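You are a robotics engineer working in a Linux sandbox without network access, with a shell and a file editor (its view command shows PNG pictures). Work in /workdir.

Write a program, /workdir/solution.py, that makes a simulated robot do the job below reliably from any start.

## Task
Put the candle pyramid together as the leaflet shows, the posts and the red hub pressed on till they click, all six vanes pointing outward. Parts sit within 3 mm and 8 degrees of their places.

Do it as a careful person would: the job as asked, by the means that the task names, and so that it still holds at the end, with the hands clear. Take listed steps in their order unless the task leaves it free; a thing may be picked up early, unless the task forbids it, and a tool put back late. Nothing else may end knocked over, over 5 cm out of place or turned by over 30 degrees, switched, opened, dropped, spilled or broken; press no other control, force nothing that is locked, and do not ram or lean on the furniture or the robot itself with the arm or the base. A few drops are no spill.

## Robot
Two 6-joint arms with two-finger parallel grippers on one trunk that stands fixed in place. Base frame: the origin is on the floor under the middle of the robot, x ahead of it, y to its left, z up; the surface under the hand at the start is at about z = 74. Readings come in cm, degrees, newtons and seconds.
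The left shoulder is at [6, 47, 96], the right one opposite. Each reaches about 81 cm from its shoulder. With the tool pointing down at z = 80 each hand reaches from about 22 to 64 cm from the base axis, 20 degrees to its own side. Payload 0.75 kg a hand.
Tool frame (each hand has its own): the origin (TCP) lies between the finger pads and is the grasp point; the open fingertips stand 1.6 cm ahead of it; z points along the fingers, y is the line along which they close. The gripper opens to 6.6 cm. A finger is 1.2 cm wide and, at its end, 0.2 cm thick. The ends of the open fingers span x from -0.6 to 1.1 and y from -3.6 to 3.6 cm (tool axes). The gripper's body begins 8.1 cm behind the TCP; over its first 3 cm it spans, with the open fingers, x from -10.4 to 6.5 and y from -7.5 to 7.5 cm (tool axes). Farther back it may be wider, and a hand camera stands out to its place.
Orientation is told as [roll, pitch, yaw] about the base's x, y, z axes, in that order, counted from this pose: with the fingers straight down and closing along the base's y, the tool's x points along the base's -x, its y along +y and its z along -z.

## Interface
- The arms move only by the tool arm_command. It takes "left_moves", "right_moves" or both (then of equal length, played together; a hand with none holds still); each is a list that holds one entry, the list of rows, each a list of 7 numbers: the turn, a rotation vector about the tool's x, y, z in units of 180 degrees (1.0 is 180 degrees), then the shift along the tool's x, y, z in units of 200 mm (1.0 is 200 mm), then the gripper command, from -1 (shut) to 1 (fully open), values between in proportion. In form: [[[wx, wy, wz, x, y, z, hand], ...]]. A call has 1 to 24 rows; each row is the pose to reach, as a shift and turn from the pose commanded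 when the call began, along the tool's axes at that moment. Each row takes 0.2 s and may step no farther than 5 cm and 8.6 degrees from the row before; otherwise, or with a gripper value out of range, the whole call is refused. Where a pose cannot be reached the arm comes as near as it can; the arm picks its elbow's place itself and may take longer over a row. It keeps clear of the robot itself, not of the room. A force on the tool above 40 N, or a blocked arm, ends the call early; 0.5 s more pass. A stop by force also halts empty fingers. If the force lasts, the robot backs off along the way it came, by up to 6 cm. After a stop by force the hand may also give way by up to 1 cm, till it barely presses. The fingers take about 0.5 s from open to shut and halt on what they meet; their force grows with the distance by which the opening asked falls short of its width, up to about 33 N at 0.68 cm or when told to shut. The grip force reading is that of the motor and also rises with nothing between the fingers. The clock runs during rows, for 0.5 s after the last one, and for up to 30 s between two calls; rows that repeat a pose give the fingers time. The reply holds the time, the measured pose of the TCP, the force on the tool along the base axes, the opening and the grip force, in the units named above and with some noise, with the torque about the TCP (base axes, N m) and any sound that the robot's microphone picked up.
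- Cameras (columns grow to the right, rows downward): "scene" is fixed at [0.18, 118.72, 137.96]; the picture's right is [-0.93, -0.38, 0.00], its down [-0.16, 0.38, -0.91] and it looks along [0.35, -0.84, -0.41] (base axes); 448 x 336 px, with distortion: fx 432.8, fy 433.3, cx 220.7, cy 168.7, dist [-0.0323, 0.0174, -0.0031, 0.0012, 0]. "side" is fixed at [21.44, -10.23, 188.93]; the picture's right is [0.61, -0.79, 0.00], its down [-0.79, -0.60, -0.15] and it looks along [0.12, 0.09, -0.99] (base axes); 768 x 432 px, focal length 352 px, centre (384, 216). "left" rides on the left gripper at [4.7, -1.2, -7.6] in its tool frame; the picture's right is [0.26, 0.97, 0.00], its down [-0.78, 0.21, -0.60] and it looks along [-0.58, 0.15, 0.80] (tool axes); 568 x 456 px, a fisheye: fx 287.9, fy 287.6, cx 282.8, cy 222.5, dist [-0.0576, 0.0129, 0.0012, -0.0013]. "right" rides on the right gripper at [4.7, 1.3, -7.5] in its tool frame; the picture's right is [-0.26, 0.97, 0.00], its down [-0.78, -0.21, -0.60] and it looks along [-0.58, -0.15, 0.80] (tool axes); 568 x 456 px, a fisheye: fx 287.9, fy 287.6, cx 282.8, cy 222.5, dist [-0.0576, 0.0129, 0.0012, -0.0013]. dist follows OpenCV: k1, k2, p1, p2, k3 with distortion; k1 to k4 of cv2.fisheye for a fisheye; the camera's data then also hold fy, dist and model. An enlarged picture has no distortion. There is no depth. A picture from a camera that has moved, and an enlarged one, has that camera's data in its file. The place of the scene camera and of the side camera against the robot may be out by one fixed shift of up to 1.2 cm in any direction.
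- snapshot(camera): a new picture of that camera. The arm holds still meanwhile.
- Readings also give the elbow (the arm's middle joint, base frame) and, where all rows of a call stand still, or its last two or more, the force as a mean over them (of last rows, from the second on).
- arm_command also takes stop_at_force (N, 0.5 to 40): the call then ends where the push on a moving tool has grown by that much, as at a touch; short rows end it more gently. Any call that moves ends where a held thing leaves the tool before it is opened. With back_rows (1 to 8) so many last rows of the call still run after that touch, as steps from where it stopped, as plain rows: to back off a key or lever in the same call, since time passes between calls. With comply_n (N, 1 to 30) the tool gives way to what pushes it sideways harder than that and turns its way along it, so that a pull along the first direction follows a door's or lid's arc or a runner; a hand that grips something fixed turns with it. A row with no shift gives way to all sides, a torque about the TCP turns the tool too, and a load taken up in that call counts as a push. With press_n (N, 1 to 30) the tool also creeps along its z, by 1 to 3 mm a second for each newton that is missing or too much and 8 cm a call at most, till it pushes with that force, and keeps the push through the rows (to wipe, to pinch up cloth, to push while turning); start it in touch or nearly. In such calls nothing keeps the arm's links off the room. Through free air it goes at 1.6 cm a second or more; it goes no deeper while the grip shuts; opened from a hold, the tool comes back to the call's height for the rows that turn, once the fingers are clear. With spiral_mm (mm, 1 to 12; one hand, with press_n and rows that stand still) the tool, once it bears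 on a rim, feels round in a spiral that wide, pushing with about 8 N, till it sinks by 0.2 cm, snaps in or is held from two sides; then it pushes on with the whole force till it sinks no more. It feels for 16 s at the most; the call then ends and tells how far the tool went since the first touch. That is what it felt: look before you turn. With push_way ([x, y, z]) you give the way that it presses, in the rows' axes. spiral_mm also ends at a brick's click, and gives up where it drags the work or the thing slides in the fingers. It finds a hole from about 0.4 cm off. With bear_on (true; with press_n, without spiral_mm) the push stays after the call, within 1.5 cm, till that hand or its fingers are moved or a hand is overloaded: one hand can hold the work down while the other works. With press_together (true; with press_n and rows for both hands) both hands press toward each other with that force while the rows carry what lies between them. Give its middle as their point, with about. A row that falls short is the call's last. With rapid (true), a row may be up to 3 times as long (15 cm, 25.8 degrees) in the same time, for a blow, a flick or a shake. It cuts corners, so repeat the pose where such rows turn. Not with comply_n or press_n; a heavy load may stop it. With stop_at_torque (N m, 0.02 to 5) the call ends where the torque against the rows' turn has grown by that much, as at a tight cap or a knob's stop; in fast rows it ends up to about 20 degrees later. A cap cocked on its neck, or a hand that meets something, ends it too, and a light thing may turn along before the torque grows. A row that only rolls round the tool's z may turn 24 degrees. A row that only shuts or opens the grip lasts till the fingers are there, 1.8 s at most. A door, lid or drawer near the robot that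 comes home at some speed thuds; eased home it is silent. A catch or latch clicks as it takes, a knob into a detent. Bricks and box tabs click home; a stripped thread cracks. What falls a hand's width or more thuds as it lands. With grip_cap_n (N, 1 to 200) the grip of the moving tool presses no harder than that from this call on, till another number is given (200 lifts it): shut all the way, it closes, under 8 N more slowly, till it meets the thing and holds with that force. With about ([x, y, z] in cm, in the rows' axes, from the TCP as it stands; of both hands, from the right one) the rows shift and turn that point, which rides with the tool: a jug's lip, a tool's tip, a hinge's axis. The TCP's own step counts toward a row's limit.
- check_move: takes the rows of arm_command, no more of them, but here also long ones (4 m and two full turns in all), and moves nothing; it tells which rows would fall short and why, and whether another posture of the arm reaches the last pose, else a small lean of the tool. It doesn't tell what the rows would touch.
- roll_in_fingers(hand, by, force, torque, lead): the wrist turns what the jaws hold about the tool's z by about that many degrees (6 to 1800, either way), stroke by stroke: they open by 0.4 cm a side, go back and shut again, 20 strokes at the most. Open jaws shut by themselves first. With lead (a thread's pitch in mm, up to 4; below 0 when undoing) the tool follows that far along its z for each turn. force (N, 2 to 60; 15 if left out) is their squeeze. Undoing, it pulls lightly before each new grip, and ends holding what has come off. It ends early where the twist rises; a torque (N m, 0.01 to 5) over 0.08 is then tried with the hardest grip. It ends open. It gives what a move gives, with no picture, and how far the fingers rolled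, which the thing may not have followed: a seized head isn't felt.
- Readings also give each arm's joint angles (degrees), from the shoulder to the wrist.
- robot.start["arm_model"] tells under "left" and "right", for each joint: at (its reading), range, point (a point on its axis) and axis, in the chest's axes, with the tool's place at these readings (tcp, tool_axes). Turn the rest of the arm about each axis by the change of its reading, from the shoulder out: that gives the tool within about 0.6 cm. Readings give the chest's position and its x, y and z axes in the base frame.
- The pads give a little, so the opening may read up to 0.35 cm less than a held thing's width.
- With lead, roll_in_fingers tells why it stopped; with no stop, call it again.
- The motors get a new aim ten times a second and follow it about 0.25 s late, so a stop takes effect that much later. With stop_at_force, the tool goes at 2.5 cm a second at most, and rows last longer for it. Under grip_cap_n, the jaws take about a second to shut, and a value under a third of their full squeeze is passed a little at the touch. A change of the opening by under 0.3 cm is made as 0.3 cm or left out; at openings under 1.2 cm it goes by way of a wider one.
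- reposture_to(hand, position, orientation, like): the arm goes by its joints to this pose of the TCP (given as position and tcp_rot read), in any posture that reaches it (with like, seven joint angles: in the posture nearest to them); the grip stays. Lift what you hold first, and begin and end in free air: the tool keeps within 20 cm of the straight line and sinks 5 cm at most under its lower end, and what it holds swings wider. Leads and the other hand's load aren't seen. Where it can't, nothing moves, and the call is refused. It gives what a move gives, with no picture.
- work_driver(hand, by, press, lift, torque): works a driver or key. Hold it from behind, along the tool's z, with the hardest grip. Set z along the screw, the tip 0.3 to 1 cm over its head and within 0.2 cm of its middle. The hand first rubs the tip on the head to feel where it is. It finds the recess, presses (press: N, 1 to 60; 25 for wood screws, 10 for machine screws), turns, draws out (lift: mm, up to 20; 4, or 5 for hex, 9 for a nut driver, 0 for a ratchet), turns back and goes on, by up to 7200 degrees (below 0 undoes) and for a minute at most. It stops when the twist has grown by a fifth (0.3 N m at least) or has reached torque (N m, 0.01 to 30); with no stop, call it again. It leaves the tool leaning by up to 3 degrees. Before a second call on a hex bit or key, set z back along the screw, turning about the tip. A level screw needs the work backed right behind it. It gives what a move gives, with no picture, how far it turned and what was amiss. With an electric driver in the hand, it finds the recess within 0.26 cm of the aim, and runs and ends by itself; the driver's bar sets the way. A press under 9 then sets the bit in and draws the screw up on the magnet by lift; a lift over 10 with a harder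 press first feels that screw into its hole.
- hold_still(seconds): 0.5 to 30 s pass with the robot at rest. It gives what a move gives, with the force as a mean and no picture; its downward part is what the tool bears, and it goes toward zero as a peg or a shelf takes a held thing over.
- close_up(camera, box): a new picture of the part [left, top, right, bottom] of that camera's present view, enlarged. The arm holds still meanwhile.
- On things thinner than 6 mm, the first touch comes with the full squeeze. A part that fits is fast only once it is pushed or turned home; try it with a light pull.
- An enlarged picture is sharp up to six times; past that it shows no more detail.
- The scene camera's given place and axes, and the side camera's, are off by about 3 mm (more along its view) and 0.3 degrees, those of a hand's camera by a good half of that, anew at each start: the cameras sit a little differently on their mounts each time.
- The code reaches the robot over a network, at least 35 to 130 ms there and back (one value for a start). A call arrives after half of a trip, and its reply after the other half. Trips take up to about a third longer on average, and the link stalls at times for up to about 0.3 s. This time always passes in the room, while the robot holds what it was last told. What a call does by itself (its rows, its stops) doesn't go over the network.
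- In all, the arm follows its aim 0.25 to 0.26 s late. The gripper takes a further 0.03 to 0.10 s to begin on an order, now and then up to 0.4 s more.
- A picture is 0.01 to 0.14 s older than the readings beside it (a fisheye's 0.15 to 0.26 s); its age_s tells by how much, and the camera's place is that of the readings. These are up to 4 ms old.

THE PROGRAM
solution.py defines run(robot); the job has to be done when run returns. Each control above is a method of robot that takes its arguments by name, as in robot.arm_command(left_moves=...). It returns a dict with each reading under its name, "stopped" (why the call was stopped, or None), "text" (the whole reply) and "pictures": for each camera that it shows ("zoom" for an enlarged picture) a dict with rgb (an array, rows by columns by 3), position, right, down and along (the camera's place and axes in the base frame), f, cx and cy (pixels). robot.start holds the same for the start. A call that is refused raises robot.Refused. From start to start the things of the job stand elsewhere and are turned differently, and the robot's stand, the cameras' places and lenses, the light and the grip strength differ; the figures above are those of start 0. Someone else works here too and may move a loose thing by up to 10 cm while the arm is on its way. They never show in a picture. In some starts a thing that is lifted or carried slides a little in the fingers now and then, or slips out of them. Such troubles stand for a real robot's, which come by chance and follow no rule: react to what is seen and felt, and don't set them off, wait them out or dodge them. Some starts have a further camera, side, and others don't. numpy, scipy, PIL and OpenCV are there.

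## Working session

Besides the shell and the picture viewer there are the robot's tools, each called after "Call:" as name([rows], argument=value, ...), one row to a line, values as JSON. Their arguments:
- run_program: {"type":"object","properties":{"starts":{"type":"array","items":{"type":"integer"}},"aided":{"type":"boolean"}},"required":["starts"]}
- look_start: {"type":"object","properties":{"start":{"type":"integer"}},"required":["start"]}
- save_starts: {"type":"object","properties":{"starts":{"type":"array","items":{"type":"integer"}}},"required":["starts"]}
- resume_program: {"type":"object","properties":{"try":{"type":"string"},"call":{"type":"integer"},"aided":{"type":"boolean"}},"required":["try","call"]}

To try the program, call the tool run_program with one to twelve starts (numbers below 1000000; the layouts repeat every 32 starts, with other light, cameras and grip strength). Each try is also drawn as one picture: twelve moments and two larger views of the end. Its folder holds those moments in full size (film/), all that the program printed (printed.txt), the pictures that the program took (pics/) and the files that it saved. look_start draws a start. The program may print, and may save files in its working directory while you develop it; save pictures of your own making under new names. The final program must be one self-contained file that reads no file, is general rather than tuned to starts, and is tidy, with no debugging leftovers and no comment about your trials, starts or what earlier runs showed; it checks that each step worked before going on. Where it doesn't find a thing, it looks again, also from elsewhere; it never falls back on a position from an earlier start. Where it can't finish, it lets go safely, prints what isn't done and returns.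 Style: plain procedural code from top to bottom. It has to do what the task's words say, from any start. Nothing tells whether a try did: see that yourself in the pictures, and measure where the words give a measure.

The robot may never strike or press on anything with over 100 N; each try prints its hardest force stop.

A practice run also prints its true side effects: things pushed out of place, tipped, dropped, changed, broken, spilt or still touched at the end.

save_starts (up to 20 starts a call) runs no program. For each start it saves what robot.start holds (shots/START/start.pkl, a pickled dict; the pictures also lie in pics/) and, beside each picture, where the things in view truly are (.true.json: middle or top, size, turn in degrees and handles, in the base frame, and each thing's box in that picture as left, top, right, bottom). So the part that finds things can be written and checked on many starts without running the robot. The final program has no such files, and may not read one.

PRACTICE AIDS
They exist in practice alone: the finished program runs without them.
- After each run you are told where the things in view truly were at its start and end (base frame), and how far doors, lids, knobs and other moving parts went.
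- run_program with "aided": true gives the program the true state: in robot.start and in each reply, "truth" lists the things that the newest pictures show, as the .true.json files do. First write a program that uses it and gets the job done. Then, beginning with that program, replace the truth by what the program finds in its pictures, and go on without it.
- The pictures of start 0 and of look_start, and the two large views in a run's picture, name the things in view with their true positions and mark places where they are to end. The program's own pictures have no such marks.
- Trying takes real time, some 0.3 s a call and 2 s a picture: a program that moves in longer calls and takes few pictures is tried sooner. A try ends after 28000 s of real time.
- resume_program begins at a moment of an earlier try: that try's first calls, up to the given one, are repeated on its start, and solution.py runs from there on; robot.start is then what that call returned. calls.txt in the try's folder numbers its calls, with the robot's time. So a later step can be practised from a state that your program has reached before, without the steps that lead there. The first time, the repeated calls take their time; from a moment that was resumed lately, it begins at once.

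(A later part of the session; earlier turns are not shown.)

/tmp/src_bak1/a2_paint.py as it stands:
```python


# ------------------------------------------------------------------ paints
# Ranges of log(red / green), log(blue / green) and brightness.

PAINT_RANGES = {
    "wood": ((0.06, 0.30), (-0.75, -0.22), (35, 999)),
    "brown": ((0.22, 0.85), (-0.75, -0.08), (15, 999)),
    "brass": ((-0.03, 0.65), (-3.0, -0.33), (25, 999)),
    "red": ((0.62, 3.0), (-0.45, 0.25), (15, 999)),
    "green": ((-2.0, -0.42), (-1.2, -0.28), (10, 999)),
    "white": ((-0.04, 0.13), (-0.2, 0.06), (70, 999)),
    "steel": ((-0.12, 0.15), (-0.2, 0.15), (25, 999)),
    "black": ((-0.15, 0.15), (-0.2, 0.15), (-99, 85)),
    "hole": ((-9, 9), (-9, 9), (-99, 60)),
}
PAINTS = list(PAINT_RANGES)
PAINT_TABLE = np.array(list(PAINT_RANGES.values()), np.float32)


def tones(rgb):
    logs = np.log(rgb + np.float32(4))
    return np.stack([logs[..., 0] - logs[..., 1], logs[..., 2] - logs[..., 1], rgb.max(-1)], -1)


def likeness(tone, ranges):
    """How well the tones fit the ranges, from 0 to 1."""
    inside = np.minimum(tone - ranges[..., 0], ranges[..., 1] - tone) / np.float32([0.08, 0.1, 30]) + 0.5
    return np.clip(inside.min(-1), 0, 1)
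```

```bash
cd /workdir && cat src/a_geom.py src/a2_paint.py src/b_shape.py src/c_fit.py
```

```text
"""Puts the candle pyramid together in the order of its leaflet.

Lengths are in cm, angles in degrees, poses are 4 x 4 matrices.
"""
from functools import lru_cache

import cv2
import numpy as np
from scipy.linalg import block_diag
from scipy.sparse.csgraph import dijkstra
from scipy.spatial import ConvexHull, cKDTree
from scipy.spatial.transform import Rotation


class Record:
    """A bundle of named values."""

    def __init__(self, **values):
        self.__dict__.update(values)


# ---------------------------------------------------------------- geometry

EX, EY, EZ = np.eye(3)
ORIGIN = np.zeros(3)
inv = np.linalg.inv
norm = np.linalg.norm


def unit(v):
    v = np.asarray(v, float)
    return v / np.maximum(norm(v, axis=-1, keepdims=True), 1e-12)


def turn(vector):
    """Rotation matrix of a rotation vector."""
    return cv2.Rodrigues(np.radians(np.asarray(vector, float)))[0]


def turn_of(R):
    return Rotation.from_matrix(R[:3, :3]).as_rotvec(degrees=True)


def frame(p=ORIGIN, R=np.eye(3)):
    T = np.eye(4)
    T[:3, :3], T[:3, 3] = R, p
    return T


def spin(vector):
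    return frame(R=turn(vector))


def apply(T, points):
    return np.asarray(points, float) @ T[:3, :3].T + T[:3, 3]


def shifted(T, shift):
    return frame(T[:3, 3] + shift, T[:3, :3])


def nudged(T, twist, pivot):
    """T turned by twist[:3] about the pivot and shifted by twist[3:]."""
    R = turn(twist[:3])
    return frame(R @ (T[:3, 3] - pivot) + pivot + twist[3:], R @ T[:3, :3])


def between(A, B, share):
    R = turn(share * turn_of(B[:3, :3] @ A[:3, :3].T)) @ A[:3, :3]
    return frame(A[:3, 3] + share * (B[:3, 3] - A[:3, 3]), R)


def angle(a, b):
    return np.degrees(np.arccos(np.clip(unit(a) @ unit(b), -1, 1)))


def align(a, b):
    """The smallest turn that takes direction a to direction b."""
    axis = np.cross(a, b)
    if norm(axis) < 1e-9:
        axis = np.cross(a, EX if abs(unit(a)[0]) < 0.9 else EY)
    return turn(unit(axis) * angle(a, b))


def polar(radius, bearing, z=0.0):
    return np.array([radius * np.cos(np.radians(bearing)), radius * np.sin(np.radians(bearing)), z])


def bearing_of(v):
    return np.degrees(np.arctan2(v[1], v[0]))


def wrap(a, period=360.0):
    return (a + period / 2) % period - period / 2


# -------------------------------------------------------------- kinematics

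DOWN = np.diag([-1.0, 1.0, -1.0])
WRIST_TO_TOOL = np.array([[0.0, 0.0, 1.0], [0.0, 1.0, 0.0], [-1.0, 0.0, 0.0]])
UPPER_ARM, ELBOW_OFFSET, FOREARM, HAND_LENGTH = 30.0, 5.955, 30.0, 20.0
JOINT_LOW = np.array([-175.0, -104.0, 2.0, -175.0, -105.0, -175.0])
JOINT_HIGH = np.array([175.0, 70.0, 178.0, 175.0, 126.0, 175.0])


def tool_turn(tilt, heading, roll=0.0):
    """Tool axes with the fingers leaning from straight down toward the heading."""
    return turn(heading * EZ) @ turn(-tilt * EY) @ DOWN @ turn(roll * EZ)


def links(shoulder, q):
    """Elbow, wrist, tool pose and joint axes; q counts as on the right arm."""
    R1 = turn(q[0] * EZ)
    R2 = R1 @ turn(q[1] * EY)
    R3 = R2 @ turn((q[2] - 90) * EY)
    R4 = R3 @ turn(q[3] * EX)
    R5 = R4 @ turn(q[4] * EY)
    R6 = R5 @ turn(q[5] * EX) @ WRIST_TO_TOOL
    elbow = shoulder + R2 @ [ELBOW_OFFSET, 0.0, UPPER_ARM]
    wrist = elbow + FOREARM * R3[:, 0]
    axes = np.array([EZ, R1[:, 1], R1[:, 1], R3[:, 0], R4[:, 1], R5[:, 0]])
    return elbow, wrist, frame(wrist + HAND_LENGTH * R6[:, 2], R6), axes


def postures(shoulder, T):
    """The joint angles, elbow up, that reach the poses T with either bend of the wrist; else nan."""
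    w = T[..., :3, 3] - HAND_LENGTH * T[..., :3, 2] - shoulder
    upper, reach = np.hypot(UPPER_ARM, ELBOW_OFFSET), norm(w, axis=-1)
    reach = np.where((reach > 12) & (reach < upper + FOREARM - 0.01), reach, np.nan)
    swing, rise = np.arctan2(w[..., 1], w[..., 0]), np.arcsin(w[..., 2] / reach)
    lift = np.pi / 2 - rise - np.arctan2(ELBOW_OFFSET, UPPER_ARM)
    lift -= np.arccos((upper ** 2 + reach ** 2 - FOREARM ** 2) / (2 * upper * reach))
    dip = np.arccos((FOREARM ** 2 + reach ** 2 - upper ** 2) / (2 * FOREARM * reach)) - rise
    along = np.stack([np.cos(dip) * np.cos(swing), np.cos(dip) * np.sin(swing), -np.sin(dip)], -1)
    across = np.stack([-np.sin(swing), np.cos(swing), 0 * swing], -1)
    M = np.stack([along, across, np.cross(along, across)], -2) @ T[..., :3, :3] @ WRIST_TO_TOOL.T
    q = np.degrees(np.stack([swing, lift, dip + np.pi / 2 - lift, np.arctan2(M[..., 1, 0], -M[..., 2, 0]),
                             np.arccos(np.clip(M[..., 0, 0], -1, 1)), np.arctan2(M[..., 0, 1], M[..., 0, 2])], -1))
    both = np.stack([q, wrap(q * [1, 1, 1, 1, -1, 1] + [0, 0, 0, 180, 0, 180])], -2)
    return np.where(np.all((both > JOINT_LOW) & (both < JOINT_HIGH), -1, keepdims=True), both, np.nan)


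def easiest_postures(shoulder, T):
    """For each pose the posture that is farthest from stretch, limits and a straight wrist, and its strain."""
    q = postures(shoulder, T)
    room, bend = np.minimum(q - JOINT_LOW, JOINT_HIGH - q).min(-1), abs(q[..., 4])
    strain = (np.maximum(60 - q[..., 2], 0) / 22) ** 2 + (np.maximum(30 - bend, 0) / 13) ** 2
    strain += (np.maximum(20 - room, 0) / 10) ** 2 + (q[..., 3] / 120) ** 2 + (q[..., 5] / 220) ** 2
    strain = np.where((q[..., 2] > 21) & (bend > 11) & (room > 6), strain, np.inf)
    return np.where(strain[..., :1] <= strain[..., 1:], q[..., 0, :], q[..., 1, :]), strain.min(-1)


# ------------------------------------------------------------------ paints
# Ranges of hue, saturation and brightness.

PAINT_RANGES = {
    "wood": ((33, 60), (0.17, 0.62), (45, 999)),
    "rack": ((25, 35), (0.2, 0.58), (45, 999)),
    "brown": ((13, 28), (0.27, 0.85), (20, 999)),
    "red": ((-20, 13), (0.3, 9), (20, 999)),
    "green": ((85, 150), (0.28, 9), (15, 999)),
    "white": ((-99, 80), (-9, 0.19), (90, 999)),
    "mat": ((75, 150), (0.05, 0.22), (80, 220)),
    "brass": ((25, 64), (0.33, 9), (35, 999)),
    "steel": ((-999, 999), (-9, 0.22), (25, 999)),
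    "hole": ((-999, 999), (-9, 9), (-99, 60)),
}
PAINTS = list(PAINT_RANGES)
PAINT_TABLE = np.array(list(PAINT_RANGES.values()), np.float32)
MAT_COLOUR = np.array([0.902, 1.0, 0.884])


def tones(rgb):
    """Hue, saturation and brightness; a touch of warmth gives white and grey a steady hue."""
    tone = cv2.cvtColor(rgb + np.float32([4, 2, 0]), cv2.COLOR_RGB2HSV)
    tone[..., 0] = wrap(tone[..., 0] - 90) + 90
    return tone


def likeness(tone, ranges):
    """How well the tones fit the ranges, from 0 to 1."""
    inside = np.minimum(tone - ranges[..., 0], ranges[..., 1] - tone) / np.float32([5, 0.08, 30]) + 0.5
    return np.clip(np.minimum(np.minimum(inside[..., 0], inside[..., 1]), inside[..., 2]), 0, 1)


# ------------------------------------------------------------------ shapes
# A shape holds sample points on its edges, on the flanks of its turned pieces (whose outline
# depends on the eye), and convex pieces that hide what lies behind them.

SPACING = 0.22
SIDES = 12


def piece(corners):
    """The planes of a convex piece, filled up to a fixed number."""
    planes = np.unique(ConvexHull(corners).equations.round(4), axis=0)
    return np.vstack([planes, np.tile(planes[0], (SIDES + 4 - len(planes), 1))])


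def edge_rows(points, tangents, first, second, paint, sharp):
    """Rows of point, tangent, the normals of both faces, paint and whether it shows as a crease."""
    columns = [np.broadcast_to(a, points.shape) for a in (points, tangents, first, second)]
    return np.hstack(columns + [np.tile([PAINTS.index(paint), sharp], (len(points), 1))])


def circle(radius, z, first, second, paint, sharp, spacing=SPACING):
    """A circular edge; the normals are given by their radial and axial parts."""
    count = int(np.clip(6.3 * round(radius, 1) / spacing, 16, 150))
    a = (np.arange(count) + 0.5) * 2 * np.pi / count
    out = np.stack([np.cos(a), np.sin(a), 0 * a], 1)
    normals = [out * n[0] + EZ * n[1] for n in (first, second)]
    return edge_rows(out * radius + EZ * z, np.cross(EZ, out), *normals, paint, sharp)


def shape(edges=(), flanks=(), pieces=(), corners=()):
    return Record(edges=np.vstack([np.zeros((0, 14)), *edges]), flanks=np.vstack([np.zeros((0, 9)), *flanks]),
                  pieces=np.array(pieces).reshape(-1, SIDES + 4, 4), corners=list(corners))


def turned(profile, paint, creases=()):
    """A body turned about z; the profile lists (radius, z) from the bottom up."""
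    profile = np.array(profile, float)
    steps = np.diff(profile, axis=0)
    normals = unit(np.stack([steps[:, 1], -steps[:, 0]], 1))
    edges, flanks, corners = [], [], []
    for k, (radius, z) in enumerate(profile):
        if 0 < k < len(steps) and radius > 0.03 and np.linalg.det(steps[k - 1:k + 1]) > 0:
            edges.append(circle(radius, z, normals[k - 1], normals[k], paint, k in creases))
    for (r0, z0), (r1, z1) in zip(profile, profile[1:]):
        if z1 - z0 > 0.01:
            count = max(1, round(np.hypot(r1 - r0, z1 - z0) / SPACING))
            for s in (np.arange(count) + 0.5) / count:
                flanks.append([0, 0, z0 + s * (z1 - z0), 0, 0, 1, r0 + s * (r1 - r0), (r1 - r0) / (z1 - z0),
                               PAINTS.index(paint)])
            corners.append(np.array([polar(max(r, 0.02), a, z) for r, z in ((r0, z0), (r1, z1))
                                     for a in np.arange(SIDES) * 360 / SIDES]))
    return shape(edges, flanks, [piece(c) for c in corners], corners)


def line(a, b, first, second, paint, sharp, inset=0.0):
    count = max(1, round(norm(b - a) / SPACING * 1.5))
    s = inset + (np.arange(count) + 0.5) / count * (norm(b - a) - 2 * inset)
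    return edge_rows(a + s[:, None] * unit(b - a), unit(b - a), first, second, paint, sharp)


def block(corners, paint, inset=0.0):
    """The convex body of the corners."""
    corners = np.array(corners, float)
    hull, edges = ConvexHull(corners), []
    for k, (face, neighbours) in enumerate(zip(hull.simplices, hull.neighbors)):
        for other in neighbours[neighbours > k]:
            if angle(hull.equations[k, :3], hull.equations[other, :3]) > 3:
                a, b = corners[np.intersect1d(face, hull.simplices[other])]
                edges.append(line(a, b, hull.equations[k, :3], hull.equations[other, :3], paint, False, inset))
    return shape(edges, [], [piece(corners * 0.97 + corners.mean(0) * 0.03)], [corners])


def slab(rim, z0, z1, paint, inset=0.0):
    return block([(x, y, z) for z in (z0, z1) for x, y in rim], paint, inset)


def oblong(dx, dy):
    return [(dx / 2, -dy / 2), (dx / 2, dy / 2), (-dx / 2, dy / 2), (-dx / 2, -dy / 2)]


def round_hole(radius, z):
    return shape([circle(radius, z + 0.01, (0, 1), (1, 0), "hole", 2, 0.1)])


def square_hole(width, z):
    rim = np.array([[x, y, z + 0.01] for x, y in oblong(width, width)])
    return shape([line(rim[k - 1], rim[k], EZ, unit(np.cross(rim[k] - rim[k - 1], EZ)), "hole", 2, 0.06)
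                  for k in range(4)])


def placed(S, T):
    R = T[:3, :3]
    edges, flanks = S.edges.copy(), S.flanks.copy()
    edges[:, :12] = (edges[:, :12].reshape(-1, 3) @ R.T).reshape(-1, 12)
    flanks[:, :6] = (flanks[:, :6].reshape(-1, 3) @ R.T).reshape(-1, 6)
    edges[:, :3] += T[:3, 3]
    flanks[:, :3] += T[:3, 3]
    return Record(edges=edges, flanks=flanks, pieces=S.pieces @ inv(T), corners=[apply(T, c) for c in S.corners])


def joined(*shapes):
    return shape([s.edges for s in shapes], [s.flanks for s in shapes], np.concatenate([s.pieces for s in shapes]),
                 [c for s in shapes for c in s.corners])


def around(S, radius, count, first=0.0):
    return joined(*[placed(S, spin((first + 360 * k / count) * EZ) @ frame(radius * EX)) for k in range(count)])


def hidden(points, eye, pieces):
    """Which points have a piece between them and the eye."""
    if not len(pieces) or not len(points):
        return np.zeros(len(points), bool)
    planes = pieces.astype(np.float32)
    at_eye = planes[..., :3] @ eye.astype(np.float32) + planes[..., 3]
    rays = (points - eye).astype(np.float32)
    slope = (rays @ planes[..., :3].reshape(-1, 3).T).reshape(len(points), *at_eye.shape)
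    slope[slope == 0] = 1e-9
    t = -at_eye / slope
    enter = np.where(slope < 0, t, 0).max(2)
    leave = np.where(slope > 0, t, 1).min(2)
    return (enter < np.minimum(leave, 1 - 0.03 / norm(rays, axis=1, keepdims=True))).any(1)


def outline(S, eye):
    """The edges that may show from the eye: points, tangents, outward ways, paints, kinds.

    Kind 0 has the paint on its inner side alone, 1 is a crease, 2 the rim of a hole."""
    P, D, A, B = (S.edges[:, k:k + 3] for k in (0, 3, 6, 9))
    sight = unit(eye - P)
    a, b = (A * sight).sum(1), (B * sight).sum(1)
    rim = S.edges[:, 13] == 2
    border = (a * b < 0) & ~rim
    crease = (np.minimum(a, b) > 0.25) & (S.edges[:, 13] == 1)
    show = border | crease | (rim & (a > 0.15))
    rows = [np.hstack([P, D, np.where(rim[:, None], B, A + B), S.edges[:, 12:13],
                       (crease + 2 * rim)[:, None]])[show]]
    C, Z, radius, slope = S.flanks[:, :3], S.flanks[:, 3:6], S.flanks[:, 6:7], S.flanks[:, 7:8]
    height = ((eye - C) * Z).sum(1, keepdims=True)
    across = eye - C - height * Z
    cos = (radius + slope * height) / np.maximum(norm(across, axis=1, keepdims=True), 1e-6)
    for sign in (1, -1):
        out = cos * unit(across) + sign * np.sqrt(np.maximum(1 - cos ** 2, 0)) * np.cross(Z, unit(across))
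        rows.append(np.hstack([C + radius * out, unit(Z + slope * out), out - slope * Z, S.flanks[:, 8:],
                               0 * cos])[abs(cos[:, 0]) < 0.98])
    return np.vstack(rows)


# ------------------------------------------------------- fitting to pictures

def view_of(picture, gains):
    rgb = picture["rgb"] * gains
    return Record(f=picture["f"], centre=np.array([picture["cx"], picture["cy"]]),
                  size=np.array(rgb.shape[1::-1]), rgb=cv2.GaussianBlur(rgb, (0, 0), 0.8),
                  blind=np.zeros(rgb.shape[:2], np.uint8), maps={})


def project(view, points):
    local = (points - view.pose[:3, 3]) @ view.pose[:3, :3]
    return view.f * local[..., :2] / np.maximum(local[..., 2:], 0.5) + view.centre


def rays(view, pixels):
    flat = (np.asarray(pixels, float) - view.centre) / view.f
    return unit(np.concatenate([flat, np.ones(flat.shape[:-1] + (1,))], -1) @ view.pose[:3, :3].T)


def on_level(view, pixels, z):
    way = rays(view, pixels)
    return view.pose[:3, 3] + way * (z - view.pose[2, 3]) / np.minimum(way[..., 2:], -0.05)


def in_sight(view, pixels, margin=4):
    inside = np.all((pixels > margin) & (pixels < view.size - 1 - margin), -1)
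    spots = np.clip(pixels, 0, view.size - 1).astype(int)
    return inside & (view.blind[spots[..., 1], spots[..., 0]] == 0)


def paint_map(view, paint):
    """The likeness to a paint at half size."""
    if "tones" not in view.maps:
        view.maps["tones"] = tones(cv2.resize(view.rgb, None, fx=0.5, fy=0.5, interpolation=cv2.INTER_AREA))
    if paint not in view.maps:
        view.maps[paint] = likeness(view.maps["tones"], PAINT_TABLE[PAINTS.index(paint)])
    return view.maps[paint]


def seen_edges(view, S, T, others=(), most=700):
    """The edge samples of a shape that show in a view, in the shape's frame and in pixels."""
    eye = apply(inv(T), view.pose[:3, 3])
    rows = outline(S, eye)
    index = np.arange(len(rows))
    index = index[in_sight(view, project(view, apply(T, rows[:, :3])))]
    index = index[np.linspace(0, len(index) - 1, min(most, len(index))).astype(int)]
    index = index[~hidden(rows[index, :3] + 0.02 * rows[index, 6:9], eye, S.pieces)]
    if len(others):
        index = index[~hidden(apply(T, rows[index, :3]), view.pose[:3, 3], others)]
    rows = rows[index]
    pixels = project(view, apply(T, rows[:, :3]))
    along, out = (project(view, apply(T, rows[:, :3] + 0.01 * rows[:, k:k + 3])) - pixels for k in (3, 6))
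    normals = unit(along[:, ::-1] * [1, -1])
    normals *= np.where((normals * out).sum(1, keepdims=True) < 0, -1, 1)
    return Record(points=rows[:, :3], pixels=pixels, normals=normals, paints=rows[:, 9].astype(int),
                  kinds=rows[:, 10].astype(int), index=index)


def match_edges(view, E, reach):
    """For each sample the offset along its normal of the likeliest edge, and its strength."""
    offsets = np.arange(-reach - 4, reach + 5, dtype=np.float32)
    spots = E.pixels[:, None] + offsets[:, None] * E.normals[:, None]
    along = E.normals[:, None, ::-1] * [1, -1]
    colour = sum(cv2.remap(view.rgb, (spots + k * along).astype(np.float32), None, cv2.INTER_LINEAR,
                           borderMode=cv2.BORDER_REPLICATE) for k in (-1.5, 0, 1.5)) / 3
    level = np.sqrt(colour + 8)
    step = norm(level[:, 2:] - level[:, :-2], axis=2)
    like = likeness(tones(colour), PAINT_TABLE[E.paints][:, None])
    inner, outer = like[:, 1:-7], like[:, 7:-1]
    rises = level[:, 6:-2].sum(2) > level[:, 2:-6].sum(2)
    kinds = E.kinds[:, None]
    fitting = np.where(kinds == 0, (0.1 + 0.9 * inner) * (1 - 0.6 * outer),
                       np.where(kinds == 1, 0.1 + 0.6 * np.minimum(inner, outer), rises * (0.4 + 0.6 * inner)))
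    before, here, after = step[:, 2:-4], step[:, 3:-3], step[:, 4:-2]
    strength = fitting * here ** 2 / (here ** 2 + 0.3) * (here >= before) * (here > after)
    strength *= in_sight(view, spots[:, 4:-4], 2)
    best = np.argmax(strength * np.exp(-0.7 * (offsets[4:-4] / reach) ** 2), 1)
    pick = np.arange(len(best)), best
    bend = np.minimum(before[pick] - 2 * here[pick] + after[pick], -1e-6)
    return offsets[4:-4][best] + np.clip(0.5 * (before[pick] - after[pick]) / bend, -0.5, 0.5), strength[pick]


def slide(view, S, T, reach, others=()):
    """T shifted across the line of sight, by up to reach, to where the paints fit best."""
    E = seen_edges(view, S, T, others)
    keep = E.kinds != 1
    if keep.sum() < 10:
        return T
    middle = apply(T, E.points.mean(0))
    depth = (middle - view.pose[:3, 3]) @ view.pose[:3, 2]
    span = int(min(reach * view.f / depth / 2, 140)) + 1
    total = np.zeros((2 * span + 1, 2 * span + 1), np.float32)
    for paint in np.unique(E.paints[keep]):
        chosen = keep & (E.paints == paint)
        image = cv2.GaussianBlur(paint_map(view, PAINTS[paint]), (0, 0), 1.2)
        image = cv2.copyMakeBorder(image, *[span + 4] * 4, cv2.BORDER_REPLICATE)
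        for sign in (-1, 1):
            for u, v in (E.pixels[chosen] / 2 + 2 * sign * E.normals[chosen] + 4.25).astype(int):
                total -= sign * image[v:v + 2 * span + 1, u:u + 2 * span + 1]
    grid = np.arange(-span, span + 1) / span
    total *= 1 - 0.12 * (grid ** 2 + grid[:, None] ** 2)
    v, u = np.unravel_index(total.argmax(), total.shape)
    old = project(view, middle)
    R = align(rays(view, old), rays(view, old + 2 * np.array([u - span, v - span])))
    return shifted(T, R @ (middle - view.pose[:3, 3]) + view.pose[:3, 3] - middle)


def pixel_jacobian(view, points, normals, pivot):
    """How far the points move along their normals for a twist (degrees, cm) about the pivot."""
    local = (points - view.pose[:3, 3]) @ view.pose[:3, :3]
    across = np.hstack([normals, -(normals * local[:, :2]).sum(1, keepdims=True) / local[:, 2:]])
    way = view.f / local[:, 2:] * across @ view.pose[:3, :3].T
    return np.hstack([np.radians(np.cross(points - pivot, way)), way])


def guess(S, T, slack, pivot=ORIGIN, others=(), axes=np.eye(3)):
    """A shape whose pose may differ from T by about slack.

    That is three turns about the pivot, a point of the shape, and three shifts, along the given axes."""
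    weights = np.kron(np.eye(2), axes.T) / np.array(slack, float)[:, None]
    return Record(shape=S, pose=T, expected=T, prior=weights.T @ weights, pivot=pivot, others=others,
                  agree=np.zeros(0), score=0.0, count=0, info=np.zeros((6, 6)))


def fit(views, guesses, reaches=(18, 12, 8, 5, 3, 2), view_slack=(1e-3,) * 6, most=700):
    """Fits the guesses to the views, of which all but the first may be off by view_slack. Returns the first guess."""
    middle = apply(guesses[0].pose, guesses[0].pivot)
    cameras = [guess(None, view.pose, view_slack, apply(inv(view.pose), middle)) for view in views[1:]]
    unknowns = guesses + cameras
    for reach in reaches:
        matches = []
        for k, g in enumerate(guesses):
            for n, view in enumerate(views):
                E = seen_edges(view, g.shape, g.pose, g.others, most)
                if len(E.points) >= 6:
                    E.owner, E.view, E.grain = k, n, max(1, view.f / norm(apply(g.pose, g.pivot) - view.pose[:3, 3]) / 36)
                    offset, E.strength = match_edges(view, E, round(reach * E.grain))
                    E.goal = E.pixels + offset[:, None] * E.normals
                    matches.append(E)
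        for width in (0.8 * reach, 0.5 * reach, max(0.3 * reach, 0.8)):
            centres = [apply(u.pose, u.pivot) for u in unknowns]
            info, pull = np.zeros((6 * len(unknowns),) * 2), np.zeros(6 * len(unknowns))
            for E in matches:
                view, points = views[E.view], apply(guesses[E.owner].pose, E.points)
                E.miss = ((E.goal - project(view, points)) * E.normals).sum(1) / E.grain
                J = np.zeros((len(points), len(unknowns), 6))
                J[:, E.owner] = pixel_jacobian(view, points, E.normals, centres[E.owner])
                if E.view:
                    J[:, len(guesses) + E.view - 1] = -pixel_jacobian(view, points, E.normals, centres[len(guesses) + E.view - 1])
                J = J.reshape(len(points), -1) / E.grain
                weight = E.strength / (1 + (E.miss / width) ** 2) ** 2 / (4 * width ** 2)
                info += J.T @ (J * weight[:, None])
                pull += J.T @ (weight * E.miss)
            pull += np.concatenate([u.prior @ np.r_[turn_of(u.expected @ inv(u.pose)), apply(u.expected, u.pivot) - centre]
                                    for u, centre in zip(unknowns, centres)])
            twists = np.linalg.solve(info + block_diag(*[u.prior for u in unknowns]), pull).reshape(-1, 6)
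            for u, twist, centre in zip(unknowns, twists, centres):
                u.pose = nudged(u.pose, twist, centre)
            for view, camera in zip(views[1:], cameras):
                view.pose = camera.pose
    for k, g in enumerate(guesses):
        g.agree = np.concatenate([[]] + [np.minimum(1.6 * E.strength, 1) * np.exp(-(E.miss / 2) ** 2)
                                         for E in matches if E.owner == k])
        g.count, g.info = len(g.agree), info[6 * k:6 * k + 6, 6 * k:6 * k + 6]
        g.score = g.agree.sum() / (g.count + 5)
    return guesses[0]
```

```bash
cd /workdir && cat src/d_parts.py src/e_move.py src/f_calib.py
```

```text
# ------------------------------------------------------------------- the kit
# Each part's origin lies on the face with which it sits on the part below; z points up.

TABLE_HEIGHT, BASE_TOP = 74.0, 2.4
POST_HEIGHT, DISC_TOP, SHAFT_RING, HUB_TOP = 13.45, 1.6, 17.2, 1.4
PITCH = spin(31.5 * EX)


def pin(length):
    return [(0, -length), (0.15, -length), (0.3, 0.25 - length), (0.3, 0)]


def base_shape():
    cup = joined(turned([(1.65, 0), (1.65, 0.21), (1.065, 0.21), (1.065, 1.5), (0.7, 1.5)], "brass", (3,)),
                 round_hole(0.7, 1.5))
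    disc = turned([(0, -1.82), (10.86, -1.82), (10.98, -1.7), (10.98, -0.12), (10.86, 0), (0, 0)], "brown")
    return joined(disc, around(round_hole(0.358, 0), 7.2, 3), around(cup, 8.8, 3, 60),
                  turned([(1.2, 0), (1.2, 0.4), (0, 0.4)], "brass"), round_hole(0.342, 0.4))


def turntable_shape():
    ring, top = SHAFT_RING, 18.3
    return joined(turned(pin(1.4) + [(1.38, 0), (1.38, 0.4)], "brass"),
                  turned([(1.38, 0.4), (4.9, 0.4), (5, 0.5), (5, 1.5), (4.9, DISC_TOP), (0, DISC_TOP)], "white"),
                  around(round_hole(0.33, DISC_TOP), 3.3, 3),
                  turned([(0.79, DISC_TOP), (0.79, 4.55), (0.245, 4.55)], "wood", (1,)),
                  turned([(0.245, 4.55), (0.245, ring - 0.2)], "steel"),
                  turned([(0.245, ring - 0.2), (0.38, ring - 0.2), (0.38, ring), (0.245, ring)], "brass"),
                  turned([(0.245, ring), (0.245, top - 0.25), (0.13, top), (0, top)], "steel"))


def tree_shape():
    return joined(turned(pin(1.0) + [(0.75, 0), (0.75, 0.8)], "wood"),
                  turned([(0.75, 0.8), (1.34, 0.8), (1.34, 1.1), (0.93, 2.45), (1.14, 2.45), (1.14, 2.7), (0.7, 4.0),
                          (0.85, 4.0), (0.85, 4.2), (0.1, 5.8), (0, 5.8)], "green"))


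def post_shape():
    half = pin(1.34) + [(0.9, 0), (0.9, 1.85), (0.59, 2.5), (0.78, 3.63)]
    bands = [circle(0.92, z + 0.115 * side, (1, 0), (0, side), "red", 2) for z in (0.965, POST_HEIGHT - 0.965) for side in (-1, 1)]
    return joined(turned(half + [(r, POST_HEIGHT - z) for r, z in half[::-1]], "wood", (4, 11)), shape(bands))


def crown_shape():
    rim = [(0, -1.33), (7.87, -1.11), (8.38, -0.6), (8.38, 0.6), (7.87, 1.11), (0, 1.33)]
    limb = joined(slab(rim, 0, 1.0, "brown"), placed(round_hole(0.34, 1.0), frame(7.2 * EX)))
    return joined(around(limb, 0, 3), turned([(1.25, 1.0), (1.25, 2.6), (0, 2.6)], "brown", (1,)), round_hole(0.52, 2.6))


def hub_shape():
    return joined(turned([(0, 0), (4.18, 0), (4.3, 0.12), (4.3, 1.28), (4.18, HUB_TOP), (0, HUB_TOP)], "red", (3,)),
                  around(square_hole(0.71, HUB_TOP), 3.2, 6),
                  turned([(1.09, HUB_TOP), (1.09, 2.98), (0.35, 3.55), (0.65, 3.95), (0.08, 4.52), (0, 4.52)], "brass"))


def vane_shape():
    half = [(1.2, 0.69), (7.64, 2.12), (8.16, 1.9), (8.38, 1.39)]
    blade = slab([(x, -y) for x, y in half] + half[::-1], -0.1, 0.1, "wood")
    stem = placed(turned([(0.32, 0.57), (0.32, 1.83), (0, 1.83)], "wood"), spin(90 * EY))
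    return joined(slab(oblong(0.66, 0.66), -1.2, 0, "wood", 0.05), slab(oblong(1.13, 1.13), 0, 1.96, "wood", 0.12),
                  placed(joined(blade, stem), frame(1.18 * EZ) @ PITCH))


def candle_shape():
    return turned([(0, 0), (0.58, 0), (0.675, 0.1), (0.675, 5.9), (0.15, 6.6), (0, 6.6)], "red")


def leaflet_shape():
    """The leaning board with its stand; the origin is the middle of its lower edge."""
    stand = block([(x, y, z) for y in (-12, 12) for x, z in ((2, 0), (LEAF[0], LEAF[1] - 2), (28, 0))], "white")
    board = block([(x + dx, y, z) for y in (-21, 21) for x, z in ((0, 0.3), LEAF) for dx in (0, 0.3)], "white")
    return shape([board.edges], [], np.concatenate([board.pieces, stand.pieces]), board.corners + stand.corners)


LEAF = (14.6, 26.0)
SHAPES = {"base": base_shape(), "turntable": turntable_shape(), "tree": tree_shape(), "post": post_shape(),
          "crown": crown_shape(), "hub": hub_shape(), "vane": vane_shape(), "candle": candle_shape(),
          "leaflet": leaflet_shape(), "wide rack": slab(oblong(16.4, 3), 0, 1.7, "rack"),
          "long rack": slab(oblong(18.9, 2.2), 0, 1.8, "rack")}
MIDDLES = {"base": ORIGIN, "turntable": 3 * EZ, "tree": 2.4 * EZ, "post": 6.7 * EZ, "crown": EZ, "hub": EZ,
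           "vane": np.array([3.0, 0, 1.1]), "candle": 3.2 * EZ, "leaflet": 2 * EX + 3 * EZ, "wide rack": EZ, "long rack": EZ}


def ring(radius, z, count, first=0.0):
    return [spin((first + 360 * k / count) * EZ) @ frame([radius, 0, z]) for k in range(count)]


# In the leaflet's order: what each part sits on, its seats there, and how deep it goes in.
STEPS = {
    "turntable": Record(parent="base", seats=ring(0, 0.4, 1), depth=1.4),
    "tree": Record(parent="turntable", seats=ring(3.3, DISC_TOP, 3), depth=1.0),
    "post": Record(parent="base", seats=ring(7.2, 0, 3), depth=1.33),
    "crown": Record(parent="base", seats=ring(0, POST_HEIGHT, 1), depth=1.35),
    "hub": Record(parent="turntable", seats=ring(0, SHAFT_RING, 1), depth=1.1),
    "vane": Record(parent="hub", seats=ring(3.2, HUB_TOP, 6), depth=1.2),
    "candle": Record(parent="base", seats=ring(8.8, 0.21, 3, 60), depth=1.29),
}


def first_of(world, kind):
    return next((part for part in world.parts if part.kind == kind), None)


def is_loose(part):
    return part.kind != "base" and not part.parent and not part.holder


def riders(world, carrier):
    """All parts that sit on the carrier, directly or not."""
    return [rider for part in world.parts if part.parent is carrier for rider in [part] + riders(world, part)]


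def free_seats(world, kind):
    taken = [part.seat[:3, 3] for part in world.parts if part.kind == kind and part.parent]
    return [seat for seat in STEPS[kind].seats if all(norm(seat[:3, 3] - spot) > 1 for spot in taken)]


# ------------------------------------------------------------- moving an arm

FULL_OPENING = 6.6
SAG = np.array([0.0, 0.14, 0.16, 0.3, 0.3, 0.0])
BAND = np.array([0.33, 0.7, 0.55, 0.22, 0.2, 0.33])
CREEP = np.array([0.1, 0.05, 0.18, 0.35, 0.3, 0.2])
COMPLIANCE = np.array([1.33, 0.216, 0.252, 5.5, 1.54, 5.5])
PLAY = np.array([0.0, 0.0, 0.0, 3.0, 4.0, 3.0])
SCATTER = np.array([0.06, 0.1, 0.15, 0.12, 0.14, 0.14])


def new_arm(robot, side):
    arm = Record(robot=robot, side=side, shoulder=np.array(robot.start["arm_model"][side]["point"][1])
                 + robot.start["chest position"], lens=robot.start["pictures"][side], offsets=np.zeros(6),
                 signs=np.array([-1, 1, 1, -1, 1, -1]) if side == "left" else np.ones(6),
                 habits=[], aim=None, reply=None, clicks=0, span=FULL_OPENING, load=None, gains=np.ones(3, np.float32))
    take_reading(arm, robot.start)
    arm.given_mount = inv(arm.read) @ camera_pose(arm.lens)
    arm.mount = arm.given_mount
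    arm.rest = easiest_postures(arm.shoulder, frame([28, 1.05 * arm.shoulder[1], 107], DOWN))[0]
    return arm


def camera_pose(picture):
    u, _, v = np.linalg.svd(np.stack([picture["right"], picture["down"], picture["along"]], 1))
    return frame(picture["position"], u @ v)


def corrected(arm, T, q, offsets):
    """Where the tool truly is when it reads T at the joint angles q."""
    return links(arm.shoulder, q + offsets)[2] @ inv(links(arm.shoulder, q)[2]) @ T


def take_reading(arm, reply):
    side = arm.side
    R = Rotation.from_euler("xyz", reply[side + "_tcp_rot"], degrees=True).as_matrix() @ DOWN
    arm.read = frame(reply[side + "_position"], R)
    arm.joints = np.delete(reply[side + "_joint angles"], 2) * arm.signs
    arm.pose = corrected(arm, arm.read, arm.joints, arm.offsets)
    arm.q = nearest_posture(arm, arm.pose, arm.joints + arm.offsets)
    if arm.q is None or abs(arm.q - arm.joints - arm.offsets).max() > 1:
        arm.q = arm.joints + arm.offsets
    arm.opening, arm.force = reply[side + "_opening"], np.array(reply[side + "_force"])
    if reply is not arm.reply:
        listen(arm, reply)
    arm.reply = reply


def listen(arm, reply):
    """Counts the parts that are heard to click in, less those that are heard to come out."""
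    heard = " ".join(line for line in reply.get("text", "").splitlines() if line.startswith("heard"))
    arm.clicks += heard.count("snap") - heard.count("pop")


def nearest_posture(arm, T, like):
    reaching = [q for q in postures(arm.shoulder, T) if np.isfinite(q[0])]
    return min(reaching, key=lambda q: abs(q - like).max(), default=None)


def torques(arm, q, point, force):
    """The joint torques (N m) of a force at a point of the hand."""
    return np.degrees(force @ jacobian(arm, q, point)[:3]) / 100


def sag(arm, q):
    """How far the arm's weight turns each joint past its command."""
    elbow, wrist, T, _ = links(arm.shoulder, q)
    weight = torques(arm, q, apply(T, [-1, 0, -12]), -9 * EZ)
    weight[:3] += torques(arm, q, (elbow + wrist) / 2, -7 * EZ)[:3]
    weight[:2] += torques(arm, q, (arm.shoulder + elbow) / 2, -8 * EZ)[:2]
    return SAG * weight


def settled(q, target, band):
    """Where joints with friction come to rest."""
    q = np.clip(q, target - band, target + band)
    return q + CREEP * (target - q)


def frictions(arm, q, count=30):
    """Likely values of each joint's further sag and dead band near a posture, from the latest moves."""
    draws = np.random.default_rng(0).normal(size=(2, 1500, 1))
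    extra, band = 0.35 * draws[0] * np.ones(6), BAND * np.exp(0.25 * draws[1])
    doubt = np.zeros_like(extra)
    for age, (before, target, after) in enumerate(arm.habits[:-15:-1]):
        spread_ = SCATTER ** 2 * (1 + 0.35 * age) + (0.012 * norm(after - q)) ** 2
        doubt += 2.5 * np.log1p((settled(before, target + extra, band) - after) ** 2 / spread_ / 4)
    shares = np.cumsum(np.exp(doubt.min(0) - doubt), 0)
    picks = np.stack([np.searchsorted(s, (np.arange(count) + 0.5) / count * s[-1]) for s in shares.T], 1)
    return np.take_along_axis(extra, picks, 0), np.take_along_axis(band, picks, 0)


def note_habit(arm, before):
    arm.habits.append((before, arm.aim + arm.offsets + sag(arm, arm.q), arm.q))


def grip_value(span):
    return float(np.clip(2 * span / FULL_OPENING - 1, -1, 1))


def anchor(arm, q=None):
    """Gives the arm a command in absolute terms, so that the commanded pose is known."""
    q = arm.q if q is None else q
    arm.aim = q - arm.offsets - sag(arm, q)
    T = links(arm.shoulder, arm.aim)[2]
    angles = Rotation.from_matrix(T[:3, :3] @ DOWN).as_euler("xyz", degrees=True)
    reply = arm.robot.reposture_to(hand=arm.side, position=T[:3, 3].tolist(), orientation=angles.tolist(),
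                                   like=np.insert(arm.aim * arm.signs, 2, 0.0).tolist())
    take_reading(arm, reply)
    if reply["stopped"]:
        arm.aim = None


def send(arm, aims, span=None, **options):
    """Plays commanded joint angles, one row each. Returns why it stopped, or None."""
    arm.span = arm.span if span is None else span
    while aims:
        back, rows = inv(links(arm.shoulder, arm.aim)[2]), []
        for aim in aims[:24]:
            step = back @ links(arm.shoulder, aim)[2]
            row = np.r_[turn_of(step) / 180, step[:3, 3] / 20]
            if rows and norm(row[:3] - rows[-1][:3]) * 180 > 8.5:
                break
            rows.append([*row.tolist(), grip_value(arm.span)])
        reply = arm.robot.arm_command(**{arm.side + "_moves": [rows]}, **options)
        take_reading(arm, reply)
        arm.aim, aims = aims[len(rows) - 1], aims[len(rows):]
        if reply["stopped"]:
            arm.aim = None
            return reply["stopped"]
    return None


def spread(arm, aims, pace):
    """The commands with rows put in between, so that no row goes farther than the pace."""
    rows, last = [], arm.aim
    for aim in aims:
        shares = np.linspace(0, 1, int(abs(aim - last).max() / 3) + 2)
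        poses = [links(arm.shoulder, last + share * (aim - last))[2] for share in shares]
        lengths = np.cumsum([0] + [max(norm(B[:3, 3] - A[:3, 3]) / pace, norm(turn_of(inv(A) @ B)) / 7.6,
                                       abs(aim - last).max() * shares[1] / 10, 1e-9)
                                   for A, B in zip(poses, poses[1:])])
        marks = np.linspace(0, lengths[-1], int(lengths[-1]) + 2)[1:]
        rows += [last + share * (aim - last) for share in np.interp(marks, lengths, shares)]
        last = aim
    return rows


def follow(arm, path, pace=3.5, rest=2, span=None, free=True, **options):
    """Moves through true joint angles, allowing for sag and friction."""
    if arm.aim is None:
        anchor(arm)
    extra, band = (values.mean(0) for values in frictions(arm, path[-1]))
    drag, aims = band * (1 - CREEP), []
    pull = np.clip((arm.aim + arm.offsets + sag(arm, arm.q) + extra - arm.q) / drag, -1, 1)
    before = arm.q
    for last, q in zip([arm.q, *path], path):
        before = np.where((q - last) * pull < 0, last, before)
        pull = np.where(abs(q - last) > 0.04, np.sign(q - last), pull)
        aims.append(q - arm.offsets - sag(arm, q) - extra + pull * drag)
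    rows = spread(arm, aims, pace)
    stop = send(arm, rows + rows[-1:] * rest, span, **options)
    if stop or abs(arm.q - path[-1]).max() > 6:
        arm.aim = None
        return stop or "fell short"
    if free and rest:
        note_habit(arm, before)
    return None


def jacobian(arm, q, point):
    """The shift of a point of the hand and the hand's turn for a degree of each joint."""
    elbow, wrist, _, axes = links(arm.shoulder, q)
    levers = point - np.array([arm.shoulder, arm.shoulder, elbow, wrist, wrist, wrist])
    return np.vstack([np.radians(np.cross(axes, levers)).T, axes.T])


def steer(arm, point, shift, free=True, weights=(1, 1, 0.4)):
    """Shifts a point of the hand by a few millimetres, with the command that friction likeliest turns into that."""
    if arm.aim is None:
        anchor(arm)
    extra, band = frictions(arm, arm.q)
    commanded, before = links(arm.shoulder, arm.aim)[2], arm.q
    rates, effect = inv(jacobian(arm, arm.aim, commanded[:3, 3]))[:, :3], jacobian(arm, before, point)[:3]
    target, step = arm.aim + arm.offsets + sag(arm, before) + extra, np.array(shift, float)
    for width in (0.6, 0.25, 0.1, 0.04):
        steps = step + np.vstack([ORIGIN, np.random.default_rng(1).normal(0, width, (250, 3))])
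        miss = (settled(before, target + (steps @ rates.T)[:, None], band) - before) @ effect.T - shift
        step = steps[np.argmin(((miss * weights) ** 2).sum(2).mean(1) + 0.004 * (steps ** 2).sum(1))]
    aim = nearest_posture(arm, shifted(commanded, step), arm.aim)
    stop = "out of reach" if aim is None else send(arm, [aim] * 3)
    if free and not stop:
        note_habit(arm, before)
    return stop


def push_down(arm, start, point, force, aside=ORIGIN):
    """Pushes down at a point of the hand that rested at the posture start, with a command shifted aside."""
    if arm.aim is None:
        anchor(arm)
    extra, band = (values.mean(0) for values in frictions(arm, start))
    load = torques(arm, start, point, -force * EZ)
    given = np.clip((arm.q - start) * np.sign(load), 0, PLAY)
    aim = start - arm.offsets - sag(arm, start) - extra + COMPLIANCE * load + (band + given) * np.tanh(load / 0.3)
    aim[:3] += np.linalg.solve(jacobian(arm, start, point)[:3, :3], aside)
    return send(arm, spread(arm, [aim], 0.5) + [aim] * 2)


def straight_path(arm, start, T, step=1.5):
    """Joint angles along the straight way from the posture start to T, or None."""
    A = links(arm.shoulder, start)[2]
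    count = int(max(norm(T[:3, 3] - A[:3, 3]) / step, norm(turn_of(inv(A) @ T)) / (3 * step))) + 1
    path = [start]
    for k in range(count):
        q = nearest_posture(arm, between(A, T, (k + 1) / count), path[-1])
        if q is None or abs(q - path[-1]).max() > 40:
            return None
        path.append(q)
    return path[1:]


def set_fingers(arm, span, rows=3, **options):
    if arm.aim is None:
        anchor(arm)
    return send(arm, [arm.aim] * rows, span, **options)


# --------------------------------------------------------------- taking pictures

def fisheye_pixels(lens, local):
    off = np.hypot(local[:, 0], local[:, 1])
    theta = np.arctan2(off, local[:, 2])
    bent = theta * (1 + sum(k * theta ** (2 * n + 2) for n, k in enumerate(lens["dist"])))
    return local[:, :2] * (bent / np.maximum(off, 1e-9))[:, None] * [lens["f"], lens["fy"]] + [lens["cx"], lens["cy"]]


def look(arm, points=None, margin=18):
    """An enlarged picture from the hand's camera that takes in the points."""
    size = np.array(arm.lens["rgb"].shape[1::-1])
    middle, half = np.array([size[0] / 2, 160]), 150
    if points is not None:
        pixels = fisheye_pixels(arm.lens, apply(inv(arm.pose @ arm.mount), np.atleast_2d(points)))
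        low, high = (np.clip(p, [70, 0], size - [70, 60]) for p in (pixels.min(0) - margin, pixels.max(0) + margin))
        middle, half = (low + high) / 2, np.clip((high - low).max() / 2, 40, 165)
    middle = np.clip(middle, half, size - half)
    box = np.r_[middle - half, middle + half].round().astype(int)
    reply = arm.robot.close_up(camera=arm.side, box=box.tolist())
    listen(arm, reply)
    picture = reply["pictures"]["zoom"]
    view = view_of(picture, arm.gains)
    view.arm, view.joints, view.opening = arm, arm.joints, arm.opening
    view.read = camera_pose(picture) @ inv(arm.given_mount)
    locate(view)
    return view


def locate(view):
    view.tool = corrected(view.arm, view.read, view.joints, view.arm.offsets)
    view.pose = view.tool @ view.arm.mount


# ---------------------------------------------------------------- calibration

def calibrate(world, sightings, base):
    """Finds the joints' offsets, the cameras' seats and the table's height. Returns the base's pose."""
    arms = list(world.arms.values())

    def unpack(x):
        mounts = [nudged(a.given_mount, x[12 * k + 6:12 * k + 12], a.given_mount[:3, 3]) for k, a in enumerate(arms)]
        return [x[0:6], x[12:18]], mounts, frame(x[24:27], turn(x[27] * EZ))

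    def misses(x):
        offsets, mounts, pose = unpack(x)
        rows = []
        for s in sightings:
            k = arms.index(s.arm)
            T = links(s.arm.shoulder, s.joints + offsets[k])[2] @ s.tail @ mounts[k] @ s.base
            rows.append(s.weight @ np.r_[turn_of(pose @ inv(T)), pose[:3, 3] - T[:3, 3]])
        return np.array(rows)

    spread_of = np.r_[np.tile([1.5, 0.4, 0.5, 3, 3, 4, 0.2, 0.2, 0.2, 0.15, 0.15, 0.15], 2), 50, 50, 0.3, 100]
    usual = np.r_[np.zeros(24), base[:2, 3], TABLE_HEIGHT + BASE_TOP, bearing_of(base[:3, 0])]
    x = np.r_[world.tuning, base[:3, 3], usual[27]]
    for _ in range(3):
        miss = misses(x)
        J = np.stack([(misses(x + 0.01 * e) - miss) / 0.01 for e in np.eye(28)], -1)
        trust = 1 / (1 + (miss ** 2).sum(1) / max(30, 4 * np.median((miss ** 2).sum(1))))
        H = np.einsum("s,sik,sil->kl", trust, J, J) + np.diag(spread_of ** -2.0)
        x = x - np.linalg.solve(H, np.einsum("s,sik,si->k", trust, J, miss) + (x - usual) / spread_of ** 2)
    world.tuning = x[:24]
    offsets, mounts, base = unpack(x)
    world.table = base[2, 3] - BASE_TOP
    for arm, offset, mount in zip(arms, offsets, mounts):
        arm.offsets, arm.mount = offset, mount
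        take_reading(arm, arm.reply)
    return base


def sighting(view, found):
    """What the calibration needs of a fit of the base."""
    scatter = inv(found.info / 4 + 1e-6 * np.eye(6)) + np.diag([0.06, 0.06, 0.06, 0.02, 0.02, 0.02]) ** 2
    tail = inv(links(view.arm.shoulder, view.joints)[2]) @ view.read
    return Record(arm=view.arm, joints=view.joints, tail=tail, base=inv(view.pose) @ found.pose,
                  weight=np.linalg.cholesky(inv(scatter)).T)
```

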